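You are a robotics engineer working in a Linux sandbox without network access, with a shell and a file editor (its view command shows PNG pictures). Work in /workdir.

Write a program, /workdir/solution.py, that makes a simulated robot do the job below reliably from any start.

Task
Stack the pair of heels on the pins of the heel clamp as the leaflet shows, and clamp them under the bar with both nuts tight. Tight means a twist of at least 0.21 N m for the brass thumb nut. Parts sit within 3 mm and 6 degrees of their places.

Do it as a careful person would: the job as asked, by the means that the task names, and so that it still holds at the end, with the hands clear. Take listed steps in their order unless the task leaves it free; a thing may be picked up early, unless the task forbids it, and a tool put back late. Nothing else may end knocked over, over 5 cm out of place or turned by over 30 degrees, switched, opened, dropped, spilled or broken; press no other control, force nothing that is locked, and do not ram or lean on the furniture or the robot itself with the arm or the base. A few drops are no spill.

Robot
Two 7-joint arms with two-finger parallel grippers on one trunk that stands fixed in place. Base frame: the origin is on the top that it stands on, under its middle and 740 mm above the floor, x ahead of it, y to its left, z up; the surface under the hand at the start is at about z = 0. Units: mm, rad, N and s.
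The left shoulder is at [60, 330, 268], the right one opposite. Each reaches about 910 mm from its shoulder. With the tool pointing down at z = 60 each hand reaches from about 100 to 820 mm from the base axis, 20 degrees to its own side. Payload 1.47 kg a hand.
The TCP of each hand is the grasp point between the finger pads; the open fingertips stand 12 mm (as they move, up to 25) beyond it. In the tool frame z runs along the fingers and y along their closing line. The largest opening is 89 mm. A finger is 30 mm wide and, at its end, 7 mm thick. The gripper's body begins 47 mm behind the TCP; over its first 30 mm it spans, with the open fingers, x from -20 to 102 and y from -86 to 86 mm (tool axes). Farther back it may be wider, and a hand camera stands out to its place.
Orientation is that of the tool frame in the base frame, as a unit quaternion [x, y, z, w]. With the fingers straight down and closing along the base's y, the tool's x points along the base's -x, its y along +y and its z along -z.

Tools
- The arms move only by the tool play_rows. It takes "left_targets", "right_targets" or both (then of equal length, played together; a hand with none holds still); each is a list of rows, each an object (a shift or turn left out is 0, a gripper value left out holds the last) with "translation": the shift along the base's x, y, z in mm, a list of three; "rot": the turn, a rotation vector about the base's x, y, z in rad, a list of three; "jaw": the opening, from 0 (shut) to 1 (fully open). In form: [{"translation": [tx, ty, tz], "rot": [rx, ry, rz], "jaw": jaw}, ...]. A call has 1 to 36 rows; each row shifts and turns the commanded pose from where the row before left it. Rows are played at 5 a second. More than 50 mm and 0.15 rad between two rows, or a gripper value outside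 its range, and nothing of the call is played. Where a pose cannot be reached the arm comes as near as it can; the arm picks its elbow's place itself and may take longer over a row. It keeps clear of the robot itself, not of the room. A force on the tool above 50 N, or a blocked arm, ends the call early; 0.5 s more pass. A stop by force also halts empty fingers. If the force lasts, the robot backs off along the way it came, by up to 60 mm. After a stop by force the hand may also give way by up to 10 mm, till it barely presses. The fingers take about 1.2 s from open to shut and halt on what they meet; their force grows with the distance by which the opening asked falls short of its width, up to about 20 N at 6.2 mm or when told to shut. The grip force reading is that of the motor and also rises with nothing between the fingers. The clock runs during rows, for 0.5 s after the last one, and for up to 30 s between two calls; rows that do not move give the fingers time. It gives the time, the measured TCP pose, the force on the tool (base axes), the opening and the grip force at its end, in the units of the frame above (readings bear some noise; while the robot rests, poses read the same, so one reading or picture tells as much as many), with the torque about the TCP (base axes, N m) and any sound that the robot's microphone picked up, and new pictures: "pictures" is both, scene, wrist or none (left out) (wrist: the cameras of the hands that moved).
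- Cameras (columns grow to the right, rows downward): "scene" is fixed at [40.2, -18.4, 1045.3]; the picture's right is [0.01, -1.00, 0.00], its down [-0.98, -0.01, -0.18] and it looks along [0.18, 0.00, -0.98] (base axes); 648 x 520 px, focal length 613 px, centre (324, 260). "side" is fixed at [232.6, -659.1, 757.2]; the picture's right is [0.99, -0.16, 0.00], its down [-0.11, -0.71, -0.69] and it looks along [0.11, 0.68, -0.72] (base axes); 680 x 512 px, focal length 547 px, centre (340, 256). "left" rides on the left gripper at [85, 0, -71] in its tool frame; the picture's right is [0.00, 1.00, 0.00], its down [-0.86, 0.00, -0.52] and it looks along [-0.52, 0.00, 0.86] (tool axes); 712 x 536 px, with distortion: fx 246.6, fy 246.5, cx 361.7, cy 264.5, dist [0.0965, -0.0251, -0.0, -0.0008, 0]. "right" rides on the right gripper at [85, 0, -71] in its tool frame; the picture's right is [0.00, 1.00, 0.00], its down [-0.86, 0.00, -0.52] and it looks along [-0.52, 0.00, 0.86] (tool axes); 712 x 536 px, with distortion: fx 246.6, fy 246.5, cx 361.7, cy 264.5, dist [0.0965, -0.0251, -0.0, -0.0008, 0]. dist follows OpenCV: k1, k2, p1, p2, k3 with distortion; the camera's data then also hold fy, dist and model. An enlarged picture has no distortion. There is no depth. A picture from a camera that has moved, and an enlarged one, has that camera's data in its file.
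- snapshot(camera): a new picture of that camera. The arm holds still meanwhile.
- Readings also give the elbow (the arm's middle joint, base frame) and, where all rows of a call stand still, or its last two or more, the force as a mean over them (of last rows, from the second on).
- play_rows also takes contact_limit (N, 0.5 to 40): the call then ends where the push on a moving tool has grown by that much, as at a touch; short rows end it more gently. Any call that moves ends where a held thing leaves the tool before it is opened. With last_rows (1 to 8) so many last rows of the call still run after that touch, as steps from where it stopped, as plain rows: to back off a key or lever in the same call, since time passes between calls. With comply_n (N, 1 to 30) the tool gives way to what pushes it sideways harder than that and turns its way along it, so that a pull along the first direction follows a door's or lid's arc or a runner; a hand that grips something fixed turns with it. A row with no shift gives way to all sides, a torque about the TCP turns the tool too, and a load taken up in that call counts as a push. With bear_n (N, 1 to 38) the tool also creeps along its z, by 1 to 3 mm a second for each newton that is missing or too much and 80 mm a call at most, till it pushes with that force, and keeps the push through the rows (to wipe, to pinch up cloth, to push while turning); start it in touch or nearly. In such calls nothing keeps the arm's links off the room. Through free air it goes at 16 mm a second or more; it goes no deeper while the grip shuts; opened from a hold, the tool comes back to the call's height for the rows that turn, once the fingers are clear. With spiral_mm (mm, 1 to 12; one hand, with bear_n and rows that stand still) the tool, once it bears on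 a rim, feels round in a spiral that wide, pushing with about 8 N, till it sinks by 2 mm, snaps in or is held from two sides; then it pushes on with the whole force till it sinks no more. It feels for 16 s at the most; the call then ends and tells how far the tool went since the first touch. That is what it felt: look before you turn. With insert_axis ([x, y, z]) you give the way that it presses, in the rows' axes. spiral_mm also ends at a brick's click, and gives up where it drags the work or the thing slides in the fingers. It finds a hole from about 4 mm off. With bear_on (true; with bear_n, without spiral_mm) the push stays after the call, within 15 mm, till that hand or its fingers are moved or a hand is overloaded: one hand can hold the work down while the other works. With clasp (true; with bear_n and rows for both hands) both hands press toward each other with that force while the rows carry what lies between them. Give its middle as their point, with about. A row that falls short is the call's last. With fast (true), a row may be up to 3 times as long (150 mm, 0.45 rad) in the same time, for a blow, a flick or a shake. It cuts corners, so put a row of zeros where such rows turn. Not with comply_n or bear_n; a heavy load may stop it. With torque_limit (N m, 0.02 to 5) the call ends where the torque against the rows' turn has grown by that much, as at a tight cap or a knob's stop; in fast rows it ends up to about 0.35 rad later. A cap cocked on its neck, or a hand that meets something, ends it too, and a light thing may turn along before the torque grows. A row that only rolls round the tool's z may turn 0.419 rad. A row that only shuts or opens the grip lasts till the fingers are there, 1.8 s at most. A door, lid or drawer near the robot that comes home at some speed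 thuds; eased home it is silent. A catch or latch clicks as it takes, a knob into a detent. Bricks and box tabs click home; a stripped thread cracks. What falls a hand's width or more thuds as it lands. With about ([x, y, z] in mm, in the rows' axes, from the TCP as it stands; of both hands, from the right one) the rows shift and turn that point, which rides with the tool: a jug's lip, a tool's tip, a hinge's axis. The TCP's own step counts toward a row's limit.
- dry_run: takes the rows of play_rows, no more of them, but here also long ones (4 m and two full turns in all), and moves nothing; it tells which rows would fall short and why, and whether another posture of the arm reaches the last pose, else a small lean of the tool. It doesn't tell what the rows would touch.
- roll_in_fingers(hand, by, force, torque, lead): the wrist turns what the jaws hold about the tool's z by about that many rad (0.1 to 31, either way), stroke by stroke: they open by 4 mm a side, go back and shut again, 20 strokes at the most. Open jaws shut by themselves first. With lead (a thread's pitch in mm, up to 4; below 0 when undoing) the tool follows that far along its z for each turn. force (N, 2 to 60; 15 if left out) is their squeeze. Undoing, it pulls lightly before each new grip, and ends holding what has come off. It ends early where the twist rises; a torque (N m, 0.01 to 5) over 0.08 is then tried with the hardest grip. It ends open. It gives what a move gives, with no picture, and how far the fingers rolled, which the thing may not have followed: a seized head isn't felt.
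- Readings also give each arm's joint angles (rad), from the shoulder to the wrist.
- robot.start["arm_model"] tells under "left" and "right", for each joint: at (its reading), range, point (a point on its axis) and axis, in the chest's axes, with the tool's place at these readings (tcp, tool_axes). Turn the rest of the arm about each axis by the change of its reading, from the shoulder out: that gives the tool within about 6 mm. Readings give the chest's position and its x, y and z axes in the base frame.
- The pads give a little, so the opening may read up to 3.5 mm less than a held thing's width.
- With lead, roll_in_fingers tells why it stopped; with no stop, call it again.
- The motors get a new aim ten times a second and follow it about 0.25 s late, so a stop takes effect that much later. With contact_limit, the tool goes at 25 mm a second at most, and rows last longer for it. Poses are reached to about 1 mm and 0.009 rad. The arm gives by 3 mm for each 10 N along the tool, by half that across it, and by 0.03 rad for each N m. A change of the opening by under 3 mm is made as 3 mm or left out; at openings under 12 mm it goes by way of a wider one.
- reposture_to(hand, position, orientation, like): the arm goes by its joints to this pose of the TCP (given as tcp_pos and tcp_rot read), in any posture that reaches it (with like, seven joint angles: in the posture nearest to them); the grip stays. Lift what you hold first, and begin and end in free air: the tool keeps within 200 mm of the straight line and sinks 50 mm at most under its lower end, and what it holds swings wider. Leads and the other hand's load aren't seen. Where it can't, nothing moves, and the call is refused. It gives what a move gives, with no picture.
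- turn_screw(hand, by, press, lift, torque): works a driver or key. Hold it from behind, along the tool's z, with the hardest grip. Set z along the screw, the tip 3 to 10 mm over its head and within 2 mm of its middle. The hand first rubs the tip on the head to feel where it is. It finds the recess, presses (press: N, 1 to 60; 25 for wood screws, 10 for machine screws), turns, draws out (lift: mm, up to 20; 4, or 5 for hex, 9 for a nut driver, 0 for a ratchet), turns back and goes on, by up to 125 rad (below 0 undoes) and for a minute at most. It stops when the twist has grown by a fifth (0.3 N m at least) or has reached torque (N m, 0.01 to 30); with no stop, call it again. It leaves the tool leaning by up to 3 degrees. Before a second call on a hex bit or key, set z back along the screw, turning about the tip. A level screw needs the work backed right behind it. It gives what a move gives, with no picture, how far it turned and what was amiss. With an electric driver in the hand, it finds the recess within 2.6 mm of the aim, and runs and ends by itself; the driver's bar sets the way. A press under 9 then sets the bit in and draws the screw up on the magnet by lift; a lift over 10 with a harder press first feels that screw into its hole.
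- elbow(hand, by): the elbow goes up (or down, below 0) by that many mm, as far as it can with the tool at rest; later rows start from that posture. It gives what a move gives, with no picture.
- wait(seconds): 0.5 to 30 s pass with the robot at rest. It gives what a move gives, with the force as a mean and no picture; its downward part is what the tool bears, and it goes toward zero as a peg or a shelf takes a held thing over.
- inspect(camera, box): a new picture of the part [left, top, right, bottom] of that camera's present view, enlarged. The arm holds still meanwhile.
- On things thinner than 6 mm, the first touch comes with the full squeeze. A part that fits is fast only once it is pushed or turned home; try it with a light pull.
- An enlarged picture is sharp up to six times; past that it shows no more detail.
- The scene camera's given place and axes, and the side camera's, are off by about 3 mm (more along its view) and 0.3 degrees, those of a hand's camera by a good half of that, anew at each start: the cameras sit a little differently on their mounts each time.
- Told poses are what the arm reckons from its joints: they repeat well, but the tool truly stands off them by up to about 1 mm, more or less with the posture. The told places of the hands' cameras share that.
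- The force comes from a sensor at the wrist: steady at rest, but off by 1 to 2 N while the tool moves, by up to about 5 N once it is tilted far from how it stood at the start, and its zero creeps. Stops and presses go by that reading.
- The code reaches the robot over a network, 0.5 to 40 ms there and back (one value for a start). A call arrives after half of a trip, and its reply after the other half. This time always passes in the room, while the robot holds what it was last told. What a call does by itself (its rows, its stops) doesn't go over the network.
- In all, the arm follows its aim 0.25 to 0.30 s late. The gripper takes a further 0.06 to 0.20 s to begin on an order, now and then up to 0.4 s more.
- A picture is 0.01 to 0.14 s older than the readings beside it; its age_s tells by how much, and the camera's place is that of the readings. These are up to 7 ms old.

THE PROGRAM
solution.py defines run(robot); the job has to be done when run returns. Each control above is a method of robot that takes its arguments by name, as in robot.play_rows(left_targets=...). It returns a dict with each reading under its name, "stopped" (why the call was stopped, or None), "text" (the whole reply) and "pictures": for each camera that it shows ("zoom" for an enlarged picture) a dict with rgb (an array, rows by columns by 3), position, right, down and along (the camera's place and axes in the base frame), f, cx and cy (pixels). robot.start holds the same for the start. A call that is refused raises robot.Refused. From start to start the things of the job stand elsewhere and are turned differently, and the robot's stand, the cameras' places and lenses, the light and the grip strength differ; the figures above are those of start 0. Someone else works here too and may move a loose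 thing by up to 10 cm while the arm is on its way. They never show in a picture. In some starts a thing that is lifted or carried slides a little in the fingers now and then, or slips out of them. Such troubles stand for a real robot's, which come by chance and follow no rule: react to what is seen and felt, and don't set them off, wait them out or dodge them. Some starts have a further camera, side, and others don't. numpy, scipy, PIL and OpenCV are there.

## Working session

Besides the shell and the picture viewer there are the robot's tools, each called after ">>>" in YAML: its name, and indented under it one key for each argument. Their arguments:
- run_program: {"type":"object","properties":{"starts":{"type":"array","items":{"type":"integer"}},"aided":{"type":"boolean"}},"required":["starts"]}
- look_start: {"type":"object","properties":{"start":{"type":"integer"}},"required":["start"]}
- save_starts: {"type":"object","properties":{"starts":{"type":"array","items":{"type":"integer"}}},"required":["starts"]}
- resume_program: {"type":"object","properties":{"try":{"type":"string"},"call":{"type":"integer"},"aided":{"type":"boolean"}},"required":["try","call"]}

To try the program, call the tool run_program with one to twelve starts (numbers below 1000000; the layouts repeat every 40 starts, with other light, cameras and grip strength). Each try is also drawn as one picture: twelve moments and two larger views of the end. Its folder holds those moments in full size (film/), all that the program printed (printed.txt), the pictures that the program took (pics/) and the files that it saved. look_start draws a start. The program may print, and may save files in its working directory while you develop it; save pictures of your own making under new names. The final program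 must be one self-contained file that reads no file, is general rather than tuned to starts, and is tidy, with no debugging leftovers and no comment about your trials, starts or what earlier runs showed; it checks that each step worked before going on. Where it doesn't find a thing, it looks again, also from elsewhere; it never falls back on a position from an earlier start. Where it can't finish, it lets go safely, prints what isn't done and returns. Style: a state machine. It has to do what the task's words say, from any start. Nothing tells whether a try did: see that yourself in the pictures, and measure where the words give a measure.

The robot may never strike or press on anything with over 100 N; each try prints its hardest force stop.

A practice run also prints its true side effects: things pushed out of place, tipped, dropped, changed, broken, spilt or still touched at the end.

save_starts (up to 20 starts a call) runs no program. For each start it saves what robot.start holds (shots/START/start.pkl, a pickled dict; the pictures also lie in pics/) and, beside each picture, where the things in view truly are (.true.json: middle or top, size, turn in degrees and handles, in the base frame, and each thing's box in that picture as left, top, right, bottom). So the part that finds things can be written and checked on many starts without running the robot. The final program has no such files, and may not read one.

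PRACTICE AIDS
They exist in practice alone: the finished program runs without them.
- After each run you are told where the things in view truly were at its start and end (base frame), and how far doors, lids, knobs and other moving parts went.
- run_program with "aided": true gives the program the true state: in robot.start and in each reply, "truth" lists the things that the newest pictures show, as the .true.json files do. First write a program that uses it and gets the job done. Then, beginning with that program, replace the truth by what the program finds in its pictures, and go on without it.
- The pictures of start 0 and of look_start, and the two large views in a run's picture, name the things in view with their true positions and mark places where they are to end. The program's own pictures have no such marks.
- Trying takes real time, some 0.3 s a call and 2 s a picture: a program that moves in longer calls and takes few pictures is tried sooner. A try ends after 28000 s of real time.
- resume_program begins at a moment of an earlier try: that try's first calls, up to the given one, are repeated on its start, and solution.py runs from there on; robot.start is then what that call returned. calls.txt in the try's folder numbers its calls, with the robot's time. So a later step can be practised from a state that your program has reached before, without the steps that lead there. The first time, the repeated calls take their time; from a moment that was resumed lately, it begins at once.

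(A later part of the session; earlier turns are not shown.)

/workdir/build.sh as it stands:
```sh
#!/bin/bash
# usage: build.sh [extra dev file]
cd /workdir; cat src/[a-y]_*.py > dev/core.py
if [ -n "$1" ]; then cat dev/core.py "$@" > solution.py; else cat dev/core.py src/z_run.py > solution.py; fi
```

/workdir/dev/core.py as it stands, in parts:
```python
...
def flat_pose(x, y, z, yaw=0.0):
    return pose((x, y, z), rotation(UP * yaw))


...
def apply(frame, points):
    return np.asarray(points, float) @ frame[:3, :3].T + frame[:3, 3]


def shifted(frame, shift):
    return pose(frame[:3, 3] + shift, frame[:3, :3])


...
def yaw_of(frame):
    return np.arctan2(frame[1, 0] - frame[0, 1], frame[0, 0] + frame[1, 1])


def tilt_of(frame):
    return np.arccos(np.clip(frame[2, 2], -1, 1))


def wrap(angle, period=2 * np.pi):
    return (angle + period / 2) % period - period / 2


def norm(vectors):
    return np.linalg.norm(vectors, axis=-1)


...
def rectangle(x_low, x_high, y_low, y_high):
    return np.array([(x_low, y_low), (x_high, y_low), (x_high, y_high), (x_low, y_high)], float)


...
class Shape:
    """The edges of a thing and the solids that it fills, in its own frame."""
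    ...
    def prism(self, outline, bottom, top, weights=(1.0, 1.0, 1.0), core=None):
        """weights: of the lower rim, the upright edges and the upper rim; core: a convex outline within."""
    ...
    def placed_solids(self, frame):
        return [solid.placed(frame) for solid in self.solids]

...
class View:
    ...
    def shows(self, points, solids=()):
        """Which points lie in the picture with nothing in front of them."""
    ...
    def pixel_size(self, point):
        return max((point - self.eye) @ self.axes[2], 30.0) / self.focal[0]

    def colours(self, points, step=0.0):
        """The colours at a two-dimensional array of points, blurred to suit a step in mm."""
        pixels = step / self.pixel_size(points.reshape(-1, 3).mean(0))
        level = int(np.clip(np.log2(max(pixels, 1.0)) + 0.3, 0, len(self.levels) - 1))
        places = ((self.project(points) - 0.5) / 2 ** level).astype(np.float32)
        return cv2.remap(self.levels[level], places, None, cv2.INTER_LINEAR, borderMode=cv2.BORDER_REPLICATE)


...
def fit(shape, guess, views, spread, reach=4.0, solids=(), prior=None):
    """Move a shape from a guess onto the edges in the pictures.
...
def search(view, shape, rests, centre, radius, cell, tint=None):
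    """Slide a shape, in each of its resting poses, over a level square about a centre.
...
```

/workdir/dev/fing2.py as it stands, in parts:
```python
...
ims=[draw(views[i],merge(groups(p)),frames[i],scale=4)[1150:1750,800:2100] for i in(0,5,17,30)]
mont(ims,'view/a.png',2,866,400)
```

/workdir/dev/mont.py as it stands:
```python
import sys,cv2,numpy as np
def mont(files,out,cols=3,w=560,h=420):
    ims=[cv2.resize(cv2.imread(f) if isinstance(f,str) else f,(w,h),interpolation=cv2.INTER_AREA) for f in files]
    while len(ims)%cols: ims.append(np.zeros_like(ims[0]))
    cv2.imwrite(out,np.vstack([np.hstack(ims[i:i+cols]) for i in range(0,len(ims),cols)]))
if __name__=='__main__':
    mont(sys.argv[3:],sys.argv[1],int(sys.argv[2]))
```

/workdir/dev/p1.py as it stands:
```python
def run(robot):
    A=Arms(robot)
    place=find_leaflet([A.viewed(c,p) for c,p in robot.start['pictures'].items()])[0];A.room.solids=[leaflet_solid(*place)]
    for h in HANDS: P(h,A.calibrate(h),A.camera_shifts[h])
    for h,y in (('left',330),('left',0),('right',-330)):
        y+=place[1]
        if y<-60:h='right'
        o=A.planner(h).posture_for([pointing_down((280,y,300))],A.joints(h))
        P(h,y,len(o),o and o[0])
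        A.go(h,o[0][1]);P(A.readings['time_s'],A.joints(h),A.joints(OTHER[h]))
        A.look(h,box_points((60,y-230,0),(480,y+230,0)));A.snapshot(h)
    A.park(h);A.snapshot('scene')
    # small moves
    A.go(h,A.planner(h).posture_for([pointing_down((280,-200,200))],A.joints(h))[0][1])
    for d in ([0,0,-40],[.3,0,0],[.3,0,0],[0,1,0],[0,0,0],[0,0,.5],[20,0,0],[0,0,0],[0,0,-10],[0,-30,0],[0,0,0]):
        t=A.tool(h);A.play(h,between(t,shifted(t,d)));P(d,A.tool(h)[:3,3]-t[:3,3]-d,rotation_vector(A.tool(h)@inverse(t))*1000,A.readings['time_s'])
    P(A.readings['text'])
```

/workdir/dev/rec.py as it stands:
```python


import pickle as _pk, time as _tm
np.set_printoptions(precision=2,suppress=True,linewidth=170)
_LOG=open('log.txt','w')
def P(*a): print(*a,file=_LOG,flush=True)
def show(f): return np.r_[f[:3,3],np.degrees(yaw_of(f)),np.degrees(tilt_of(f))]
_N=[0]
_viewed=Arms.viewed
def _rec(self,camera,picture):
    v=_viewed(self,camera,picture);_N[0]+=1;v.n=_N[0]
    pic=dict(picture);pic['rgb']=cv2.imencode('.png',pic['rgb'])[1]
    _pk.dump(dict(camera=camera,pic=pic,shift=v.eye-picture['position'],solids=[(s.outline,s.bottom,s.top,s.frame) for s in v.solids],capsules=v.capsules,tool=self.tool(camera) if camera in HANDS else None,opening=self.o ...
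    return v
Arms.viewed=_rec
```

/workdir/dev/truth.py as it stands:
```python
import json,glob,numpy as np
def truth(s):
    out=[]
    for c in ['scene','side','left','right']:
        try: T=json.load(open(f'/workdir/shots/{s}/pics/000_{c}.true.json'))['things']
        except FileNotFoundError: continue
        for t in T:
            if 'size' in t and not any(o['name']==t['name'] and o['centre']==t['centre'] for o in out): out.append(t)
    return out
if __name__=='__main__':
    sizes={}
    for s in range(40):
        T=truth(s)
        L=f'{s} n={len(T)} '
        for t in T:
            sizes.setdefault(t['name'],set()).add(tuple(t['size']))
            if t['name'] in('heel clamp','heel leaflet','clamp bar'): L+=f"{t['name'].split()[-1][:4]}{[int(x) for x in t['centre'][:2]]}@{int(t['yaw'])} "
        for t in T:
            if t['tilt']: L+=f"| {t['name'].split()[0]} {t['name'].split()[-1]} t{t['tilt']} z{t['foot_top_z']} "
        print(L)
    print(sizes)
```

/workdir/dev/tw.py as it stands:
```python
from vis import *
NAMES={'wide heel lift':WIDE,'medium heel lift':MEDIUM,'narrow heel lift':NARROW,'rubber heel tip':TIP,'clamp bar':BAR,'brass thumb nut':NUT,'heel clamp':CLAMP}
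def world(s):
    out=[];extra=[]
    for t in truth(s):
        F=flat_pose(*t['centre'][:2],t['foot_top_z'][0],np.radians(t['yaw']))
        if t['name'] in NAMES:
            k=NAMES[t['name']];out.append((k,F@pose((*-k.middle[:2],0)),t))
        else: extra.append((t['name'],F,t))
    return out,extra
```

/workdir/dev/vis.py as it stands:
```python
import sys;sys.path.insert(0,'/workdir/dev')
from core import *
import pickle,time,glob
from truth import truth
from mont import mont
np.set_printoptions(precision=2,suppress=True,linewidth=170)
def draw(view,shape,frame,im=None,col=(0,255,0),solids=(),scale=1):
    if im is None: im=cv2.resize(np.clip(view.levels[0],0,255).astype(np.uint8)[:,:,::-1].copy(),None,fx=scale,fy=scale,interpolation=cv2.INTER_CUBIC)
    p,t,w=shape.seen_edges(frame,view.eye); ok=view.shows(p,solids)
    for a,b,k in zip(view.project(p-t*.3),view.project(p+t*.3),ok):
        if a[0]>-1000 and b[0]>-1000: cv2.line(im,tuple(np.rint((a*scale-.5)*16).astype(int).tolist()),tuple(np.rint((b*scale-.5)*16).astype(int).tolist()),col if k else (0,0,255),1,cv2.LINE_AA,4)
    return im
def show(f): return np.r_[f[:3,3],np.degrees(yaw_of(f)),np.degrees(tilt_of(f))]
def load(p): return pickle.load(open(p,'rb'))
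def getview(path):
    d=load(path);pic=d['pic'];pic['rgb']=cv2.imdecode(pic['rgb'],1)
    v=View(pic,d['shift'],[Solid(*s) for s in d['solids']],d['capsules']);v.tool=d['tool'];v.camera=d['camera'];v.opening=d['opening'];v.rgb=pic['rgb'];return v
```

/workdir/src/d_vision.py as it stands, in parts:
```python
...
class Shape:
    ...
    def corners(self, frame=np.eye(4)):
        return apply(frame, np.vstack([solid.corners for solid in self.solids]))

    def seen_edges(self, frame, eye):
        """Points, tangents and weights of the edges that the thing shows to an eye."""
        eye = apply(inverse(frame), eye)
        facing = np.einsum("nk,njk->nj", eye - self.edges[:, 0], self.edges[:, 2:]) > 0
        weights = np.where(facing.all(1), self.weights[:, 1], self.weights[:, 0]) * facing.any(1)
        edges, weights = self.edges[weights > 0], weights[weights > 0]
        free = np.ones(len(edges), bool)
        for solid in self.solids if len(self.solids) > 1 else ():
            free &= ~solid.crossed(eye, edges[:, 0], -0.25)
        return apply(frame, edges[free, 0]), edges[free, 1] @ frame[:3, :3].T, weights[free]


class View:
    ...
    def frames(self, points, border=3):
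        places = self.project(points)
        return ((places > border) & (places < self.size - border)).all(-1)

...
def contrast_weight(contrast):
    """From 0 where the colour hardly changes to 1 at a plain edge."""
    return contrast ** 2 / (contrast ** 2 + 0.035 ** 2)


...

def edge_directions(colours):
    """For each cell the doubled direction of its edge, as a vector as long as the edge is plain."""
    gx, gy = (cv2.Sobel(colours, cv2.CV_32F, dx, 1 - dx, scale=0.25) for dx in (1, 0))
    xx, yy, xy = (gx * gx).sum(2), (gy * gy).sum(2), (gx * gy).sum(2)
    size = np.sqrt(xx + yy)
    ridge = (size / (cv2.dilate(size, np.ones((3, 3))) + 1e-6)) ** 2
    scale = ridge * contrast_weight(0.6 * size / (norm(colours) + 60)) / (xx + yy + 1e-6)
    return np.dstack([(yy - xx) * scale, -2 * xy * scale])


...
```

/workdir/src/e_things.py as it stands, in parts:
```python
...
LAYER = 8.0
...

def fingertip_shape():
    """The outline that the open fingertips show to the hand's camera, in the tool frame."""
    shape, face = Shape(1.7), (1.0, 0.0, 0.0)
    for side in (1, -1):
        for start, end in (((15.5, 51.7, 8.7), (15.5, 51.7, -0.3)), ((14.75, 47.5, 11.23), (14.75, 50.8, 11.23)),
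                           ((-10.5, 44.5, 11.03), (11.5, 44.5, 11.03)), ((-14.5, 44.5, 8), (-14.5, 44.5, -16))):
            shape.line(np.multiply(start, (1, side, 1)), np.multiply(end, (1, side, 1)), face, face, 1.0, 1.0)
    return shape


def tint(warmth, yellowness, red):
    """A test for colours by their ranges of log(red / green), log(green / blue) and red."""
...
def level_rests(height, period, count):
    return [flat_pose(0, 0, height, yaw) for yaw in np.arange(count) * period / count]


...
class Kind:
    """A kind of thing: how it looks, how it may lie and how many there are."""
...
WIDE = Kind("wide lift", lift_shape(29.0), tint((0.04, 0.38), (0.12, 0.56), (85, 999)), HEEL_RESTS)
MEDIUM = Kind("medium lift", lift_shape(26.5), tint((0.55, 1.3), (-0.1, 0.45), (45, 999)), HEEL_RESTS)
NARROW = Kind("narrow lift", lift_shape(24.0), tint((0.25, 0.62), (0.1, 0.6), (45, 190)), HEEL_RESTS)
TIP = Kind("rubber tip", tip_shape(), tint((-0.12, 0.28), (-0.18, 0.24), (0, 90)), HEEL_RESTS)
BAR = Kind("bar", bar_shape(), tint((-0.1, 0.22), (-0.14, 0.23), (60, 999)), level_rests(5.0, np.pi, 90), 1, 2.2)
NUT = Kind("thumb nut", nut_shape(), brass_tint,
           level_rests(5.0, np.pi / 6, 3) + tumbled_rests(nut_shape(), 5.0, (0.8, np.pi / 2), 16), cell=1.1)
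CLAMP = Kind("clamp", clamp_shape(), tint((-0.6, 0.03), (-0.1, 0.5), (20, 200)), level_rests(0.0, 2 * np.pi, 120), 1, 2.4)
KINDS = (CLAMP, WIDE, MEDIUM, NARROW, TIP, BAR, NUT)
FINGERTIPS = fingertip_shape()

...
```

```bash
cd /workdir; cat runs/009_start9/log.txt; tail -14 runs/009_start22/log.txt | head -12; ls -la --time-style=full-iso runs/009_start*/log.txt runs/009_start*/v001.pkl; cat > dev/sv.py <<'E'
from vis import *
# usage: sv.py run cols n1 n2 ...
ims=[getview(f'runs/{sys.argv[1]}/v{int(n):03d}.pkl').rgb[:,:,::-1].copy() for n in sys.argv[3:]]
c=int(sys.argv[2]);w=min(712,1700//c)
for im,n in zip(ims,sys.argv[3:]):cv2.putText(im,n,(5,25),0,.9,(255,255,0),2)
mont(ims,'view/a.png',c,w,w*3//4)
E
python3 dev/sv.py 009_start9 3 5 7 8 9 11 13
```

```text
left True [-0.64 -0.79  1.36]
right True [ 0.07 -1.77  1.12]
left 35.0 12 (np.float64(0.6066226943515557), array([ 0.88, -0.38,  0.04,  2.21,  0.01,  1.31,  0.92]))
11.3 [ 0.83 -0.38  0.08  2.2   0.03  1.32  0.9 ] [ 1.06 -0.01 -1.1   1.31 -0.    2.34  0.01]
right -295.0 12 (np.float64(0.28716107900673793), array([ 0.16, -0.91, -0.  ,  2.54, -0.  ,  1.51,  0.16]))
15.9 [ 0.15 -0.91  0.    2.54  0.    1.51  0.16] [ 0.95 -0.01 -1.    1.31 -0.    2.35  0.01]
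right -625.0 12 (np.float64(0.227767152708754), array([-0.92, -0.38, -0.01,  2.21, -0.  ,  1.31, -0.93]))
19.9 [-0.9  -0.38 -0.03  2.21 -0.01  1.31 -0.92] [ 0.95 -0.01 -1.    1.31 -0.    2.35  0.01]
[0, 0, -40] [ 0.3 -0.8 -0.5] [-0.  2.  0.] 28.3
[0.3, 0, 0] [-0.5  0.1  0.3] [ 2. -2. -0.] 29.1
[0.3, 0, 0] [0.8 0.5 0. ] [0. 0. 0.] 29.9
[0, 1, 0] [-0.2  0.1  0.1] [0. 0. 0.] 30.6
[0, 0, 0] [ 0.  -0.1 -0.1] [0. 0. 0.] 31.4
[0, 0, 0.5] [ 0.   0.  -0.5] [0. 0. 0.] 32.1
[20, 0, 0] [ 0.1 -0.7  0.8] [-0.01  4.    0.01] 32.9
[0, 0, 0] [-0.3  0.   0. ] [ 0.01 -4.   -0.01] 33.7
[0, 0, -10] [ 0.  -0.1 -0.4] [-0.  2.  0.] 34.6
[0, -30, 0] [-0.2  0.9  0.4] [ 2. -2. -0.] 35.5
[0, 0, 0] [ 0.1  0.3 -0.1] [-2.  2.  0.] 36.3
time_s: 36.3
left_tcp_pos: [367.1, 345.3, 474.5]
left_tcp_rot: [0.968, 0.024, -0.25, 0.006]
left_wrist_force: [0.1, 0.8, 0.4]
left_mean force: [-0.06, 0.77, 0.4]
left_torque: [-0.1, -0.02, 0.06]
left_opening: 88.9
left_finger_force: 0.1
left_joint angles: [0.955, -0.009, -0.997, 1.306, -0.003, 2.346, 0.007]
left_elbow: [110.9, 334.1, 561.0]
right_tcp_pos: [300.3, -228.7, 150.5]
right_tcp_rot: [1.0, 0.002, 0.0, -0.002]
right_wrist_force: [-0.1, -0.1, 0.0]
right_mean force: [-0.13, -0.01, 0.01]
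right_torque: [0.02, -0.02, 0.0]
right_opening: 88.9
right_finger_force: 0.1
right_joint angles: [0.457, -0.672, -0.063, 2.852, -0.045, 0.958, 0.429]
right_elbow: [-65.0, -395.2, 530.0]
right joints allow a turn about the tool's z of: [3.491, -4.363]
chest position: [0.0, -0.0, 268.0]
chest axes: [[1.0, 0.0, 0.0], [0.0, 1.0, 0.0], [0.0, 0.0, 1.0]]
left_joint angles: [1.035, -0.007, -1.079, 1.306, -0.002, 2.347, 0.005]
left_elbow: [110.9, 334.1, 560.9]
right_tcp_pos: [300.3, -228.6, 150.6]
right_tcp_rot: [1.0, -0.001, -0.002, 0.001]
right_wrist_force: [0.0, 0.4, 0.2]
right_mean force: [0.07, 0.26, 0.18]
right_torque: [-0.06, 0.0, 0.0]
right_opening: 88.8
right_finger_force: 0.0
right_joint angles: [0.454, -0.663, -0.058, 2.847, -0.044, 0.963, 0.436]
right_elbow: [-63.8, -394.1, 531.0]
right joints allow a turn about the tool's z of: [3.491, -4.363]
-rw-r--r-- 1 agent agent   2007 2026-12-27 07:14:51.179077802 +0000 runs/009_start22/log.txt
-rw-r--r-- 1 agent agent 486943 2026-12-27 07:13:56.103075904 +0000 runs/009_start22/v001.pkl
-rw-r--r-- 1 agent agent   2022 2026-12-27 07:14:55.015077935 +0000 runs/009_start9/log.txt
-rw-r--r-- 1 agent agent 470115 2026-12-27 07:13:57.150659370 +0000 runs/009_start9/v001.pkl
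```

View /workdir/view/a.png

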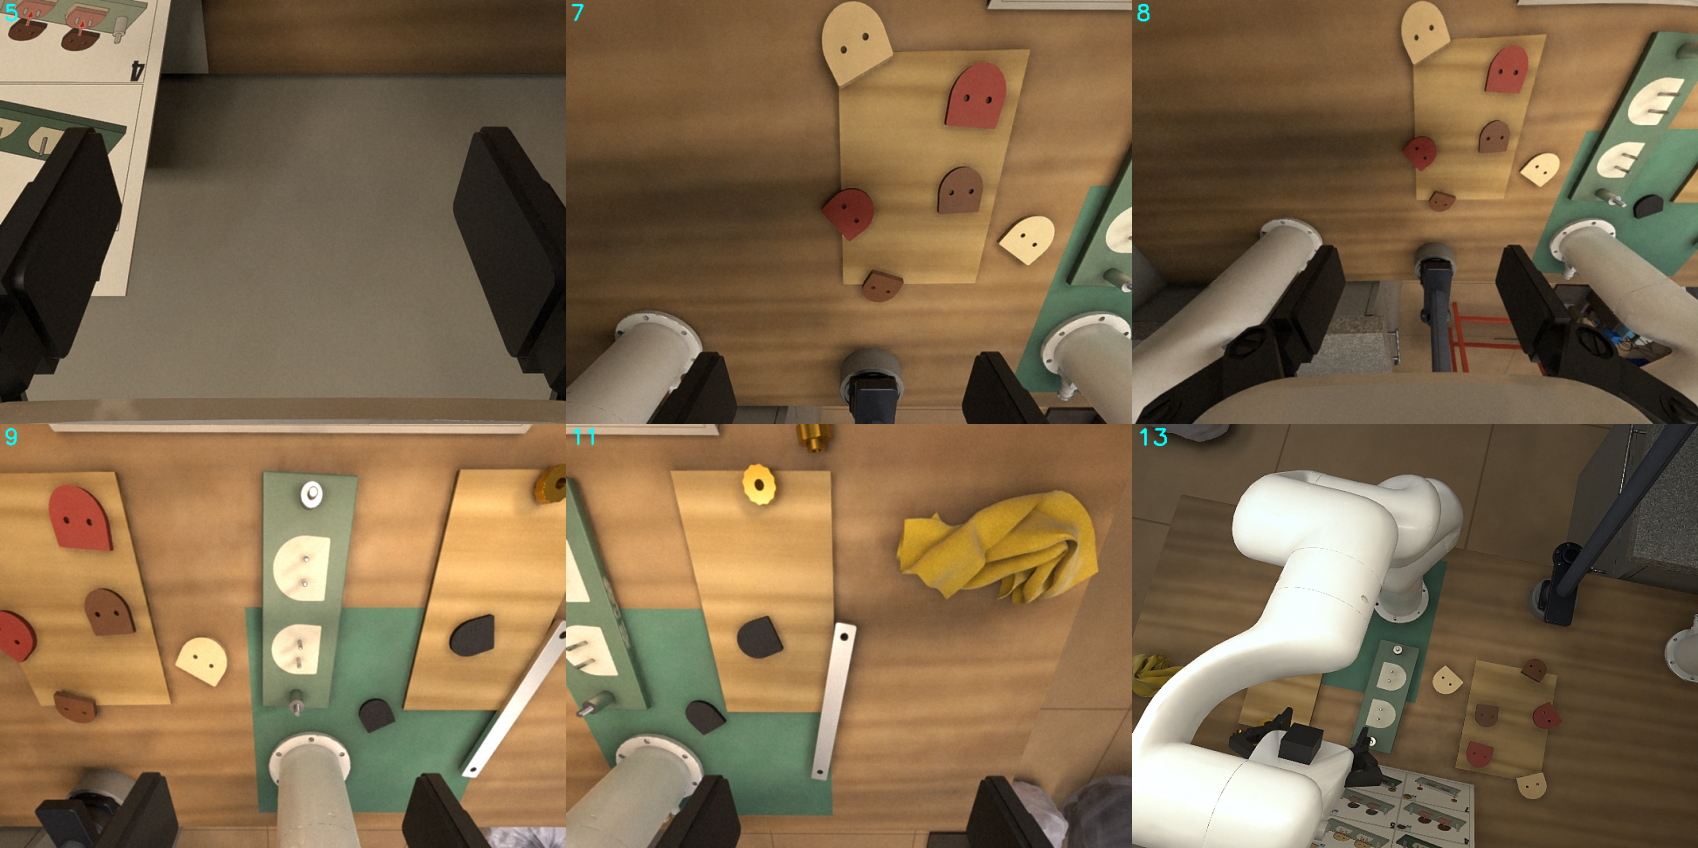

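```bash
cd /workdir
python3 - <<'E'
p='/workdir/src/e_things.py';s=open(p).read()
s=s.replace('''def fingertip_shape():''','''def board_shape(length, width):
    return Shape(6.0).prism(rectangle(-length / 2, length / 2, -width / 2, width / 2), 0, LAYER)


def fingertip_shape():''')
s=s.replace('''KINDS = (CLAMP, WIDE, MEDIUM, NARROW, TIP, BAR, NUT)
''','''BOARDS = tuple(Kind("board", board_shape(*size), None, level_rests(0.0, np.pi, 90), 1, 3.5)
               for size in ((250, 180), (260, 150)))
PARTS = (WIDE, MEDIUM, NARROW, TIP, BAR, NUT)
''')
open(p,'w').write(s)
E
cat > src/g_find.py <<'E'


# --------------------------------------------------------------------------- finding things

@dataclass(eq=False)
class Sighting:
    kind: Kind
    frame: np.ndarray
    score: float

    @property
    def middle(self):
        return apply(self.frame, self.kind.middle)

    def solids(self):
        return self.kind.shape.placed_solids(self.frame)


def tint_share(view, kind, frame, solids=()):
    """The share of a thing's face that has its kind's colour."""
    points = kind.middle + (kind.high - kind.low) * 0.28 * np.random.default_rng(0).uniform(-1, 1, (40, 3))
    points = apply(frame, points)
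    shown = view.shows(points, solids)
    if kind.tint is None or shown.sum() < 10:
        return float(kind.tint is None)
    return kind.tint(view.colours(points[None, shown])).mean()


def sightings_near(view, kind, centre, radius, solids=(), rests=None, tries=9):
    """The things of a kind that a picture seems to show about a place, the likeliest first."""
    found = []
    cell = max(kind.cell, view.pixel_size(np.r_[centre[:2], 0]))
    guesses = search(view, kind.shape, rests or kind.rests, centre, radius, cell, kind.tint)
    lean = 0.002 if kind in (CLAMP, *BOARDS) else 0.03 if kind is BAR else 0.12
    for score, guess in guesses[:tries]:
        if score < 0.55 * guesses[0][0] or tint_share(view, kind, guess, solids) < 0.4:
            continue
        result = fit(kind.shape, guess, [view], (6, 6, 1.5 if lean < 0.01 else 5, lean, lean, 0.2), 2.5 * cell, solids)
        found.append(Sighting(kind, result.frame, result.support * min(1.0, 0.35 + result.seen)))
    return distinct(found)


def distinct(sightings):
    """The sightings by their scores, without those that a better one accounts for."""
    kept = []
    for one in sorted(sightings, key=lambda sighting: -sighting.score):
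        if all(norm((one.middle - two.middle)[:2]) > min(one.kind.radius, two.kind.radius) for two in kept):
            kept.append(one)
    return kept


def sightings_in(view, kind, low, high, solids=()):
    """The things of a kind that a picture seems to show in a part of the bench."""
    radius = 75.0 if kind.radius < 50 else 150.0
    counts = np.ceil((np.array(high) - low) / (2 * radius)).astype(int)
    tiles = itertools.product(*(a + (np.arange(n) + 0.5) * (b - a) / n for a, b, n in zip(low, high, counts)))
    return distinct([one for tile in tiles for one in sightings_near(view, kind, np.array(tile), radius, solids)])
E
./build.sh dev/rec.py dev/p1.py
cat > dev/t5.py <<'E'
from tw import *
def evalrun(run,ns,verbose=True):
    s=int(run.split('start')[1])%40;W,X=world(s);ly=[t for n,F,t in X if 'leaf' in n][0]['centre'][1]
    for n,F,t in X:
        if 'board' in n:W.append((BOARDS[0 if 'lift' in n else 1],F@flat_pose(0,0,0,np.pi/2),t))
    views=[getview(f'runs/{run}/v{n:03d}.pkl') for n in ns];L=run
    for k in (CLAMP,*BOARDS,*PARTS):
        t0=time.time();S=distinct([x for v in views for x in sightings_in(v,k,(50,v.eye[1]-300),(500,v.eye[1]+300))])
        L+=f'\n {k.name:12s}{time.time()-t0:4.1f}s';hit=set()
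        for x in S[:k.count+2]:
            m=min(W,key=lambda w:norm(x.middle[:2]-w[2]['centre'][:2]));d=norm(x.middle[:2]-m[2]['centre'][:2])
            if m[0] is k and d<12:L+=f'  OK {x.score:.2f} d{d:.1f} z{x.middle[2]-m[2]["centre"][2]:.1f} a{np.degrees(wrap(yaw_of(x.frame)-yaw_of(m[1]),np.pi/6 if k is NUT else np.pi if k is BAR or k in BOARDS else 2*np.pi)):.0f} t{np.degrees(tilt_of(x.frame)):.0f}/{m[2]["tilt"]}'
            else:L+=f'  -- {x.score:.2f} '+(m[0].name if d<20 else str(x.middle[:2].round()))
    print(L)
if __name__=='__main__':
    evalrun('009_start9',(7,9,11));evalrun('009_start22',(7,9,11))
E
python3 dev/t5.py
```

```text
009_start9
 clamp       16.9s
 board       14.7s  OK 0.77 d2.6 z-1.3 a-0 t0/0  -- 0.60 board  -- 0.54 [ 291. -359.]
 board       14.0s  OK 0.75 d2.9 z-1.7 a-0 t0/0  -- 0.57 [ 373. -325.]  -- 0.53 [  39. -172.]
 wide lift   18.3s  OK 0.91 d2.1 z2.7 a-0 t1/0  -- 0.79 [ 253. -306.]  OK 0.75 d0.5 z-3.5 a0 t5/14  -- 0.70 [ 339. -309.]
 medium lift  2.8s  OK 0.91 d2.3 z-0.6 a-0 t1/0  OK 0.85 d3.4 z-1.8 a0 t1/0
 narrow lift 17.0s  OK 0.91 d4.2 z-2.0 a-1 t15/17  OK 0.90 d1.9 z-2.0 a-0 t0/0  -- 0.43 thumb nut  -- 0.42 [ 257. -629.]
 rubber tip   1.7s  OK 0.95 d5.1 z3.4 a0 t1/0  OK 0.91 d1.9 z-0.6 a1 t1/0
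 bar         13.0s  OK 0.93 d1.5 z-3.7 a-1 t0/0  -- 0.37 [ 275. -280.]  -- 0.28 [  15. -908.]
 thumb nut    7.7s  OK 0.85 d0.8 z-2.0 a-1 t8/0  -- 0.61 [ 134. -593.]  -- 0.60 [ 116. -590.]  -- 0.55 [ 213. -180.]
009_start22
 clamp       18.0s  OK 0.76 d0.7 z2.8 a-0 t0/0
 board       12.4s  OK 0.81 d1.4 z-2.4 a-1 t0/0  -- 0.57 board  -- 0.50 [323. -64.]
 board       12.3s  OK 0.88 d1.8 z-1.5 a0 t0/0  -- 0.67 [375. -23.]  -- 0.50 board
 wide lift   16.8s  OK 0.92 d0.4 z-1.1 a-1 t0/0  OK 0.76 d1.6 z-2.6 a-1 t2/0  -- 0.52 narrow lift  -- 0.50 narrow lift
 medium lift  2.1s  OK 0.88 d2.7 z-1.3 a-1 t1/0  OK 0.87 d2.5 z-0.6 a-1 t0/0
 narrow lift  9.5s  OK 0.90 d2.6 z-1.8 a-1 t1/0  OK 0.85 d0.6 z-0.6 a-1 t1/0  -- 0.43 [ 447. -201.]  -- 0.38 [441. 263.]
 rubber tip   3.1s  OK 0.93 d0.2 z-1.7 a0 t1/0  OK 0.93 d1.7 z-0.2 a1 t3/0  -- 0.51 [277.  77.]  -- 0.32 [127. -76.]
 bar         14.7s  OK 0.97 d2.1 z-1.2 a0 t2/0  -- 0.52 [461.  21.]  -- 0.28 [263.  24.]
 thumb nut    6.3s  OK 0.79 d2.1 z-0.0 a-1 t2/0  OK 0.64 d0.4 z5.5 a-1 t46/48  -- 0.49 [ 391. -463.]  -- 0.48 [213. 182.]
```

```bash
cd /workdir; cat > dev/t6.py <<'E'
from tw import *
import cProfile,pstats
v=getview('runs/009_start22/v009.pkl')
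def f():
    for k in (CLAMP,*BOARDS,*PARTS): sightings_in(v,k,(50,v.eye[1]-300),(500,v.eye[1]+300))
cProfile.run('f()','/tmp/prof');pstats.Stats('/tmp/prof').sort_stats('tottime').print_stats(14);print(cv2.getNumThreads())
E
python3 dev/t6.py | tail -24 | cut -c1-150; nproc; env | grep -i thread
```

```text
         1665189 function calls (1665187 primitive calls) in 39.491 seconds

   Ordered by: internal time
   List reduced from 205 to 14 due to restriction <14>

   ncalls  tottime  percall  cumtime  percall filename:lineno(function)
     2987   18.761    0.006   18.761    0.006 {matchTemplate}
     4756    2.958    0.001    3.687    0.001 /workdir/dev/core.py:522(project)
    81636    2.684    0.000    2.684    0.000 {method 'reduce' of 'numpy.ufunc' objects}
    17608    2.433    0.000    3.548    0.000 /workdir/dev/core.py:109(crossed)
       76    1.196    0.016   26.621    0.350 /workdir/dev/core.py:633(search)
     1284    0.830    0.001    1.681    0.001 /workdir/dev/core.py:128(segment_distance)
     4000    0.808    0.000    3.491    0.001 /workdir/dev/core.py:494(seen_edges)
     1013    0.789    0.001    9.498    0.009 /workdir/dev/core.py:563(edge_evidence)
      244    0.784    0.003   11.968    0.049 /workdir/dev/core.py:594(fit)
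     3350    0.643    0.000    0.643    0.000 {remap}
     2987    0.473    0.000    0.473    0.000 {method 'at' of 'numpy.ufunc' objects}
    10420    0.447    0.000    0.447    0.000 {built-in method numpy._core._multiarray_umath.c_einsum}


2
2
```

```bash
cd /workdir; python3 - <<'E'
p='/workdir/src/d_vision.py';s=open(p).read()
i=s.index('def edge_directions')
s=s[:i]+'''def edge_maps(colours, count=12):
    """For each of some directions a map of how well each cell shows an edge with that normal."""
    gx, gy = (cv2.Sobel(colours, cv2.CV_32F, dx, 1 - dx, scale=0.25) for dx in (1, 0))
    xx, yy, xy = (gx * gx).sum(2), (gy * gy).sum(2), (gx * gy).sum(2)
    size = np.sqrt(xx + yy)
    ridge = (size / (cv2.dilate(size, np.ones((3, 3))) + 1e-6)) ** 2
    scale = ridge * contrast_weight(0.6 * size / (norm(colours) + 60)) / (xx + yy + 1e-6)
    doubled = np.arange(count)[:, None, None] * 2 * np.pi / count
    return (scale * (np.cos(doubled) * (xx - yy) + np.sin(doubled) * 2 * xy)).astype(np.float32)


def search(view, shape, rests, centre, radius, cell, tint=None, variants=1):
    """Slide a shape, in each of its resting poses, over a level square about a centre.

    tint tells which colours the thing may have.  Gives (score, pose) for the best places, with a
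    number of variants of the pose for each."""
    height = np.mean([rest[2, 3] for rest in rests]) + LAYER
    count = int(radius / cell)

    def level_grid(cells):
        steps = np.arange(-cells, cells + 1) * cell
        return np.dstack([*np.meshgrid(centre[0] + steps, centre[1] + steps), np.full((len(steps),) * 2, height)])

    grid = level_grid(count)
    allowed = view.frames(grid).astype(np.float32)
    if tint is not None:
        matches = tint(view.colours(grid, cell)).astype(np.float32)
        allowed *= np.clip(2.5 * cv2.blur(matches, (max(int(16 / cell), 1),) * 2), 0, 1)
    if allowed.max() < 0.9:
        return []
    outlines = []
    for rest in rests:
        edges = shape.seen_edges(shifted(rest, (*centre[:2], 0)), view.eye, 100)
        points, tangents, weights = edges
        rays = points - view.eye
        flat = view.eye + rays * ((height - view.eye[2]) / rays[:, 2:])
        normals = np.cross(tangents, rays)
        outlines.append(((flat[:, :2] - centre[:2]) / cell, np.arctan2(normals[:, 1], normals[:, 0]), weights))
    half = int(min(max(np.abs(cells).max() for cells, _, _ in outlines), 150)) + 1
    ground = level_grid(count + half)
    maps = edge_maps(view.colours(ground, cell)) * view.frames(ground)
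    windows = np.lib.stride_tricks.sliding_window_view(maps, grid.shape[:2], axis=(1, 2))
    scores = []
    for cells, angles, weights in outlines:
        columns, rows = np.clip(np.rint(cells).astype(int) + half, 0, 2 * half).T
        shares = windows[np.rint(angles * len(maps) / np.pi).astype(int) % len(maps), rows, columns]
        scores.append(np.einsum("n,nrc", (weights / weights.sum()).astype(np.float32), shares) * allowed)
    scores = np.array(scores)
    best = scores.max(0)
    found = []
    for row, column in zip(*np.nonzero((best == cv2.dilate(best, np.ones((int(24 / cell),) * 2))) & (best > 0.15))):
        near = np.s_[max(row - 3, 0):row + 4, max(column - 3, 0):column + 4]
        near_scores = scores[:, *near].reshape(len(rests), -1)
        for k in np.argsort(-near_scores.max(1))[:variants]:
            x, y, _ = grid[near].reshape(-1, 3)[near_scores[k].argmax()]
            found.append((near_scores[k].max(), shifted(rests[k], (x, y, 0))))
    return sorted(found, key=lambda item: -item[0])
'''
s=s.replace('''        edges = shape.seen_edges(shifted(rest, (*centre[:2], 0)), view.eye, 100)
        points, tangents, weights = edges
''','''        points, tangents, weights = shape.seen_edges(shifted(rest, (*centre[:2], 0)), view.eye, 100)
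''')
s=s.replace('''    def seen_edges(self, frame, eye):''','''    def seen_edges(self, frame, eye, most=1000):''')
s=s.replace('''        edges, weights = self.edges[weights > 0], weights[weights > 0]
''','''        kept = np.nonzero(weights)[0]
        kept = kept[np.linspace(0, len(kept) - 1, min(len(kept), most)).astype(int)]
        edges, weights = self.edges[kept], weights[kept]
''')
s=s.replace("height = np.mean([rest[2, 3] for rest in rests]) + LAYER","height = np.mean([shape.corners(rest)[:, 2].min() for rest in rests[:3]]) + 8.0")
open(p,'w').write(s)
p='/workdir/src/g_find.py';s=open(p).read()
s=s.replace('rests=None, tries=9):','rests=None, variants=1):').replace('cell, kind.tint)','cell, kind.tint, variants)').replace('guesses[:tries]','guesses[:4 * variants]')
s=s.replace('if score < 0.55 * guesses[0][0] or tint_share(view, kind, guess, solids) < 0.4:','if score < 0.55 * guesses[0][0] or (kind in PARTS and tint_share(view, kind, guess, solids) < 0.4):')
s=s.replace('''    if kind.tint is None or shown.sum() < 10:
        return float(kind.tint is None)
    return kind.tint(view.colours(points[None, shown])).mean()''','''    return kind.tint(view.colours(points[None, shown])).mean() if shown.sum() >= 10 else 0.0''')
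open(p,'w').write(s)
E
./build.sh dev/rec.py dev/p1.py;python3 dev/t6.py | tail -22 | cut -c1-150; python3 dev/t5.py
```

```text
   Ordered by: internal time
   List reduced from 213 to 14 due to restriction <14>

   ncalls  tottime  percall  cumtime  percall filename:lineno(function)
       76    3.458    0.045    9.989    0.131 /workdir/dev/core.py:636(search)
     9069    2.171    0.000    2.171    0.000 {built-in method numpy._core._multiarray_umath.c_einsum}
     2185    1.445    0.001    1.729    0.001 /workdir/dev/core.py:524(project)
    47626    1.242    0.000    1.242    0.000 {method 'reduce' of 'numpy.ufunc' objects}
     9777    0.873    0.000    1.250    0.000 /workdir/dev/core.py:109(crossed)
     3432    0.568    0.000    2.127    0.001 /workdir/dev/core.py:494(seen_edges)
      530    0.307    0.001    0.613    0.001 /workdir/dev/core.py:128(segment_distance)
      445    0.300    0.001    3.531    0.008 /workdir/dev/core.py:565(edge_evidence)
      106    0.297    0.003    4.460    0.042 /workdir/dev/core.py:596(fit)
     1533    0.288    0.000    0.288    0.000 {remap}
       46    0.203    0.004    0.414    0.009 /workdir/dev/core.py:625(edge_maps)


2
009_start9
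 clamp        5.1s  OK 0.77 d1.7 z2.4 a-1 t0/0
 board        4.2s  -- 0.62 board  -- 0.21 [ 131. -231.]  -- 0.17 [257. -19.]
 board        3.7s  OK 0.75 d2.9 z-1.7 a-0 t0/0  -- 0.43 [  70. -323.]  -- 0.34 [ 342. -212.]
 wide lift    6.5s  -- 0.43 [ 394. -579.]  -- 0.42 [ 449. -499.]  -- 0.32 [ 192. -486.]  -- 0.27 [ 395. -429.]
 medium lift  0.8s  OK 0.36 d6.6 z-1.8 a2 t7/0  -- 0.12 [239.  43.]
 narrow lift  6.2s  OK 0.47 d9.6 z-5.9 a-8 t6/17  -- 0.40 [ 447. -497.]  -- 0.33 [442. -24.]  -- 0.32 [ 252. -223.]
 rubber tip   1.1s  -- 0.25 rubber tip  -- 0.23 rubber tip  -- 0.17 board  -- 0.15 [ 149. -446.]
 bar          4.7s  -- 0.43 [ 278. -620.]  -- 0.24 [  20. -378.]  -- 0.23 [  25. -920.]
 thumb nut    3.2s  -- 0.48 [  65. -577.]  -- 0.44 [ 377. -745.]  -- 0.35 [ 309. -808.]  -- 0.28 [  87. -576.]
009_start22
 clamp        5.6s  -- 0.18 [ 78. -30.]  -- 0.12 [261.  61.]  -- 0.09 [ 218. -143.]
 board        3.7s  -- 0.35 [ 371. -213.]  -- 0.17 [255. 293.]  -- 0.13 [257. -78.]
 board        4.1s  OK 0.74 d0.7 z-2.2 a-0 t0/0  -- 0.33 [ 87. -26.]  -- 0.33 [320. 102.]
 wide lift    6.6s  OK 0.47 d2.5 z2.6 a-5 t9/0  -- 0.40 [ 450. -180.]  -- 0.34 [441. 228.]  -- 0.34 [ 270. -258.]
 medium lift  0.7s  -- 0.29 medium lift  -- 0.27 [361. 227.]
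 narrow lift  4.1s  OK 0.38 d7.5 z1.3 a-11 t12/0  -- 0.37 [ 447. -182.]  -- 0.27 [107.  80.]  -- 0.23 [441. 181.]
 rubber tip   1.3s  -- 0.32 rubber tip  -- 0.24 [260. 105.]  -- 0.19 [121. -53.]  -- 0.19 [278.  62.]
 bar          5.2s  -- 0.56 [ 239. -272.]  -- 0.23 [240.  37.]  -- 0.18 [456. 241.]
 thumb nut    2.7s  -- 0.43 [207.  58.]  OK 0.34 d6.2 z5.2 a6 t42/48  -- 0.32 [206. 211.]  -- 0.31 [ 334. -465.]
```

```bash
cd /workdir; sed -i 's/np.einsum("n,nrc", (weights \/ weights.sum()).astype(np.float32), shares)/np.tensordot((weights \/ weights.sum()).astype(np.float32), shares, 1)/' src/d_vision.py
./build.sh dev/rec.py dev/p1.py; python3 dev/t5.py
```

```text
009_start9
 clamp       10.0s  OK 0.77 d1.7 z2.3 a-1 t0/0
 board        5.9s  OK 0.77 d2.6 z-1.3 a-0 t0/0  -- 0.61 board  -- 0.54 [ 291. -359.]
 board        8.7s  OK 0.75 d2.9 z-1.7 a-0 t0/0  -- 0.60 [ 373. -328.]  -- 0.53 [  39. -172.]
 wide lift    7.5s  OK 0.90 d2.0 z2.6 a-1 t1/0  -- 0.79 [ 253. -306.]  OK 0.68 d0.4 z-4.2 a2 t3/14  -- 0.68 [ 340. -309.]
 medium lift  0.7s  OK 0.90 d2.3 z-0.4 a-0 t1/0  OK 0.85 d3.4 z-1.8 a0 t1/0
 narrow lift  4.3s  OK 0.91 d4.2 z-2.0 a-1 t15/17  OK 0.90 d1.9 z-2.0 a-0 t0/0  -- 0.42 [ 448. -485.]  -- 0.41 [ 443. -101.]
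 rubber tip   0.7s  OK 0.95 d5.1 z3.4 a0 t1/0  OK 0.91 d1.9 z-0.7 a1 t1/0
 bar          4.2s  OK 0.92 d1.6 z-3.9 a-1 t0/0  -- 0.26 [  32. -895.]
 thumb nut    3.9s  OK 0.85 d0.8 z-2.0 a-1 t8/0  -- 0.64 [ 105. -588.]  -- 0.61 [ 132. -593.]  -- 0.57 [ 273. -321.]
009_start22
 clamp        4.6s  OK 0.76 d0.7 z2.8 a-0 t0/0
 board        3.5s  OK 0.81 d1.4 z-2.4 a-1 t0/0  -- 0.57 board  -- 0.46 [210. -26.]
 board        3.8s  OK 0.88 d1.8 z-1.4 a0 t0/0  -- 0.67 [375. -23.]  -- 0.50 board
 wide lift    5.1s  OK 0.92 d0.4 z-1.1 a-1 t1/0  OK 0.76 d1.9 z-3.2 a-1 t2/0  -- 0.50 narrow lift  -- 0.49 narrow lift
 medium lift  0.7s  OK 0.88 d2.6 z-1.0 a-1 t0/0  OK 0.87 d2.5 z-0.5 a-1 t0/0
 narrow lift  3.5s  OK 0.90 d2.4 z-1.1 a-1 t1/0  OK 0.85 d0.6 z-0.5 a-1 t1/0  -- 0.41 [ 447. -200.]  -- 0.36 [441. 255.]
 rubber tip   1.1s  OK 0.93 d0.5 z-2.1 a-0 t1/0  OK 0.93 d1.6 z-0.5 a1 t3/0  -- 0.51 [277.  77.]  -- 0.33 [276.  32.]
 bar          4.3s  OK 0.97 d2.1 z-1.2 a0 t2/0  -- 0.30 [251.   8.]  -- 0.09 [ 44. 268.]
 thumb nut    2.5s  OK 0.79 d2.1 z-0.0 a-1 t2/0  OK 0.64 d0.4 z5.5 a-1 t46/48  -- 0.63 [ 348. -496.]  -- 0.49 [ 391. -463.]
```

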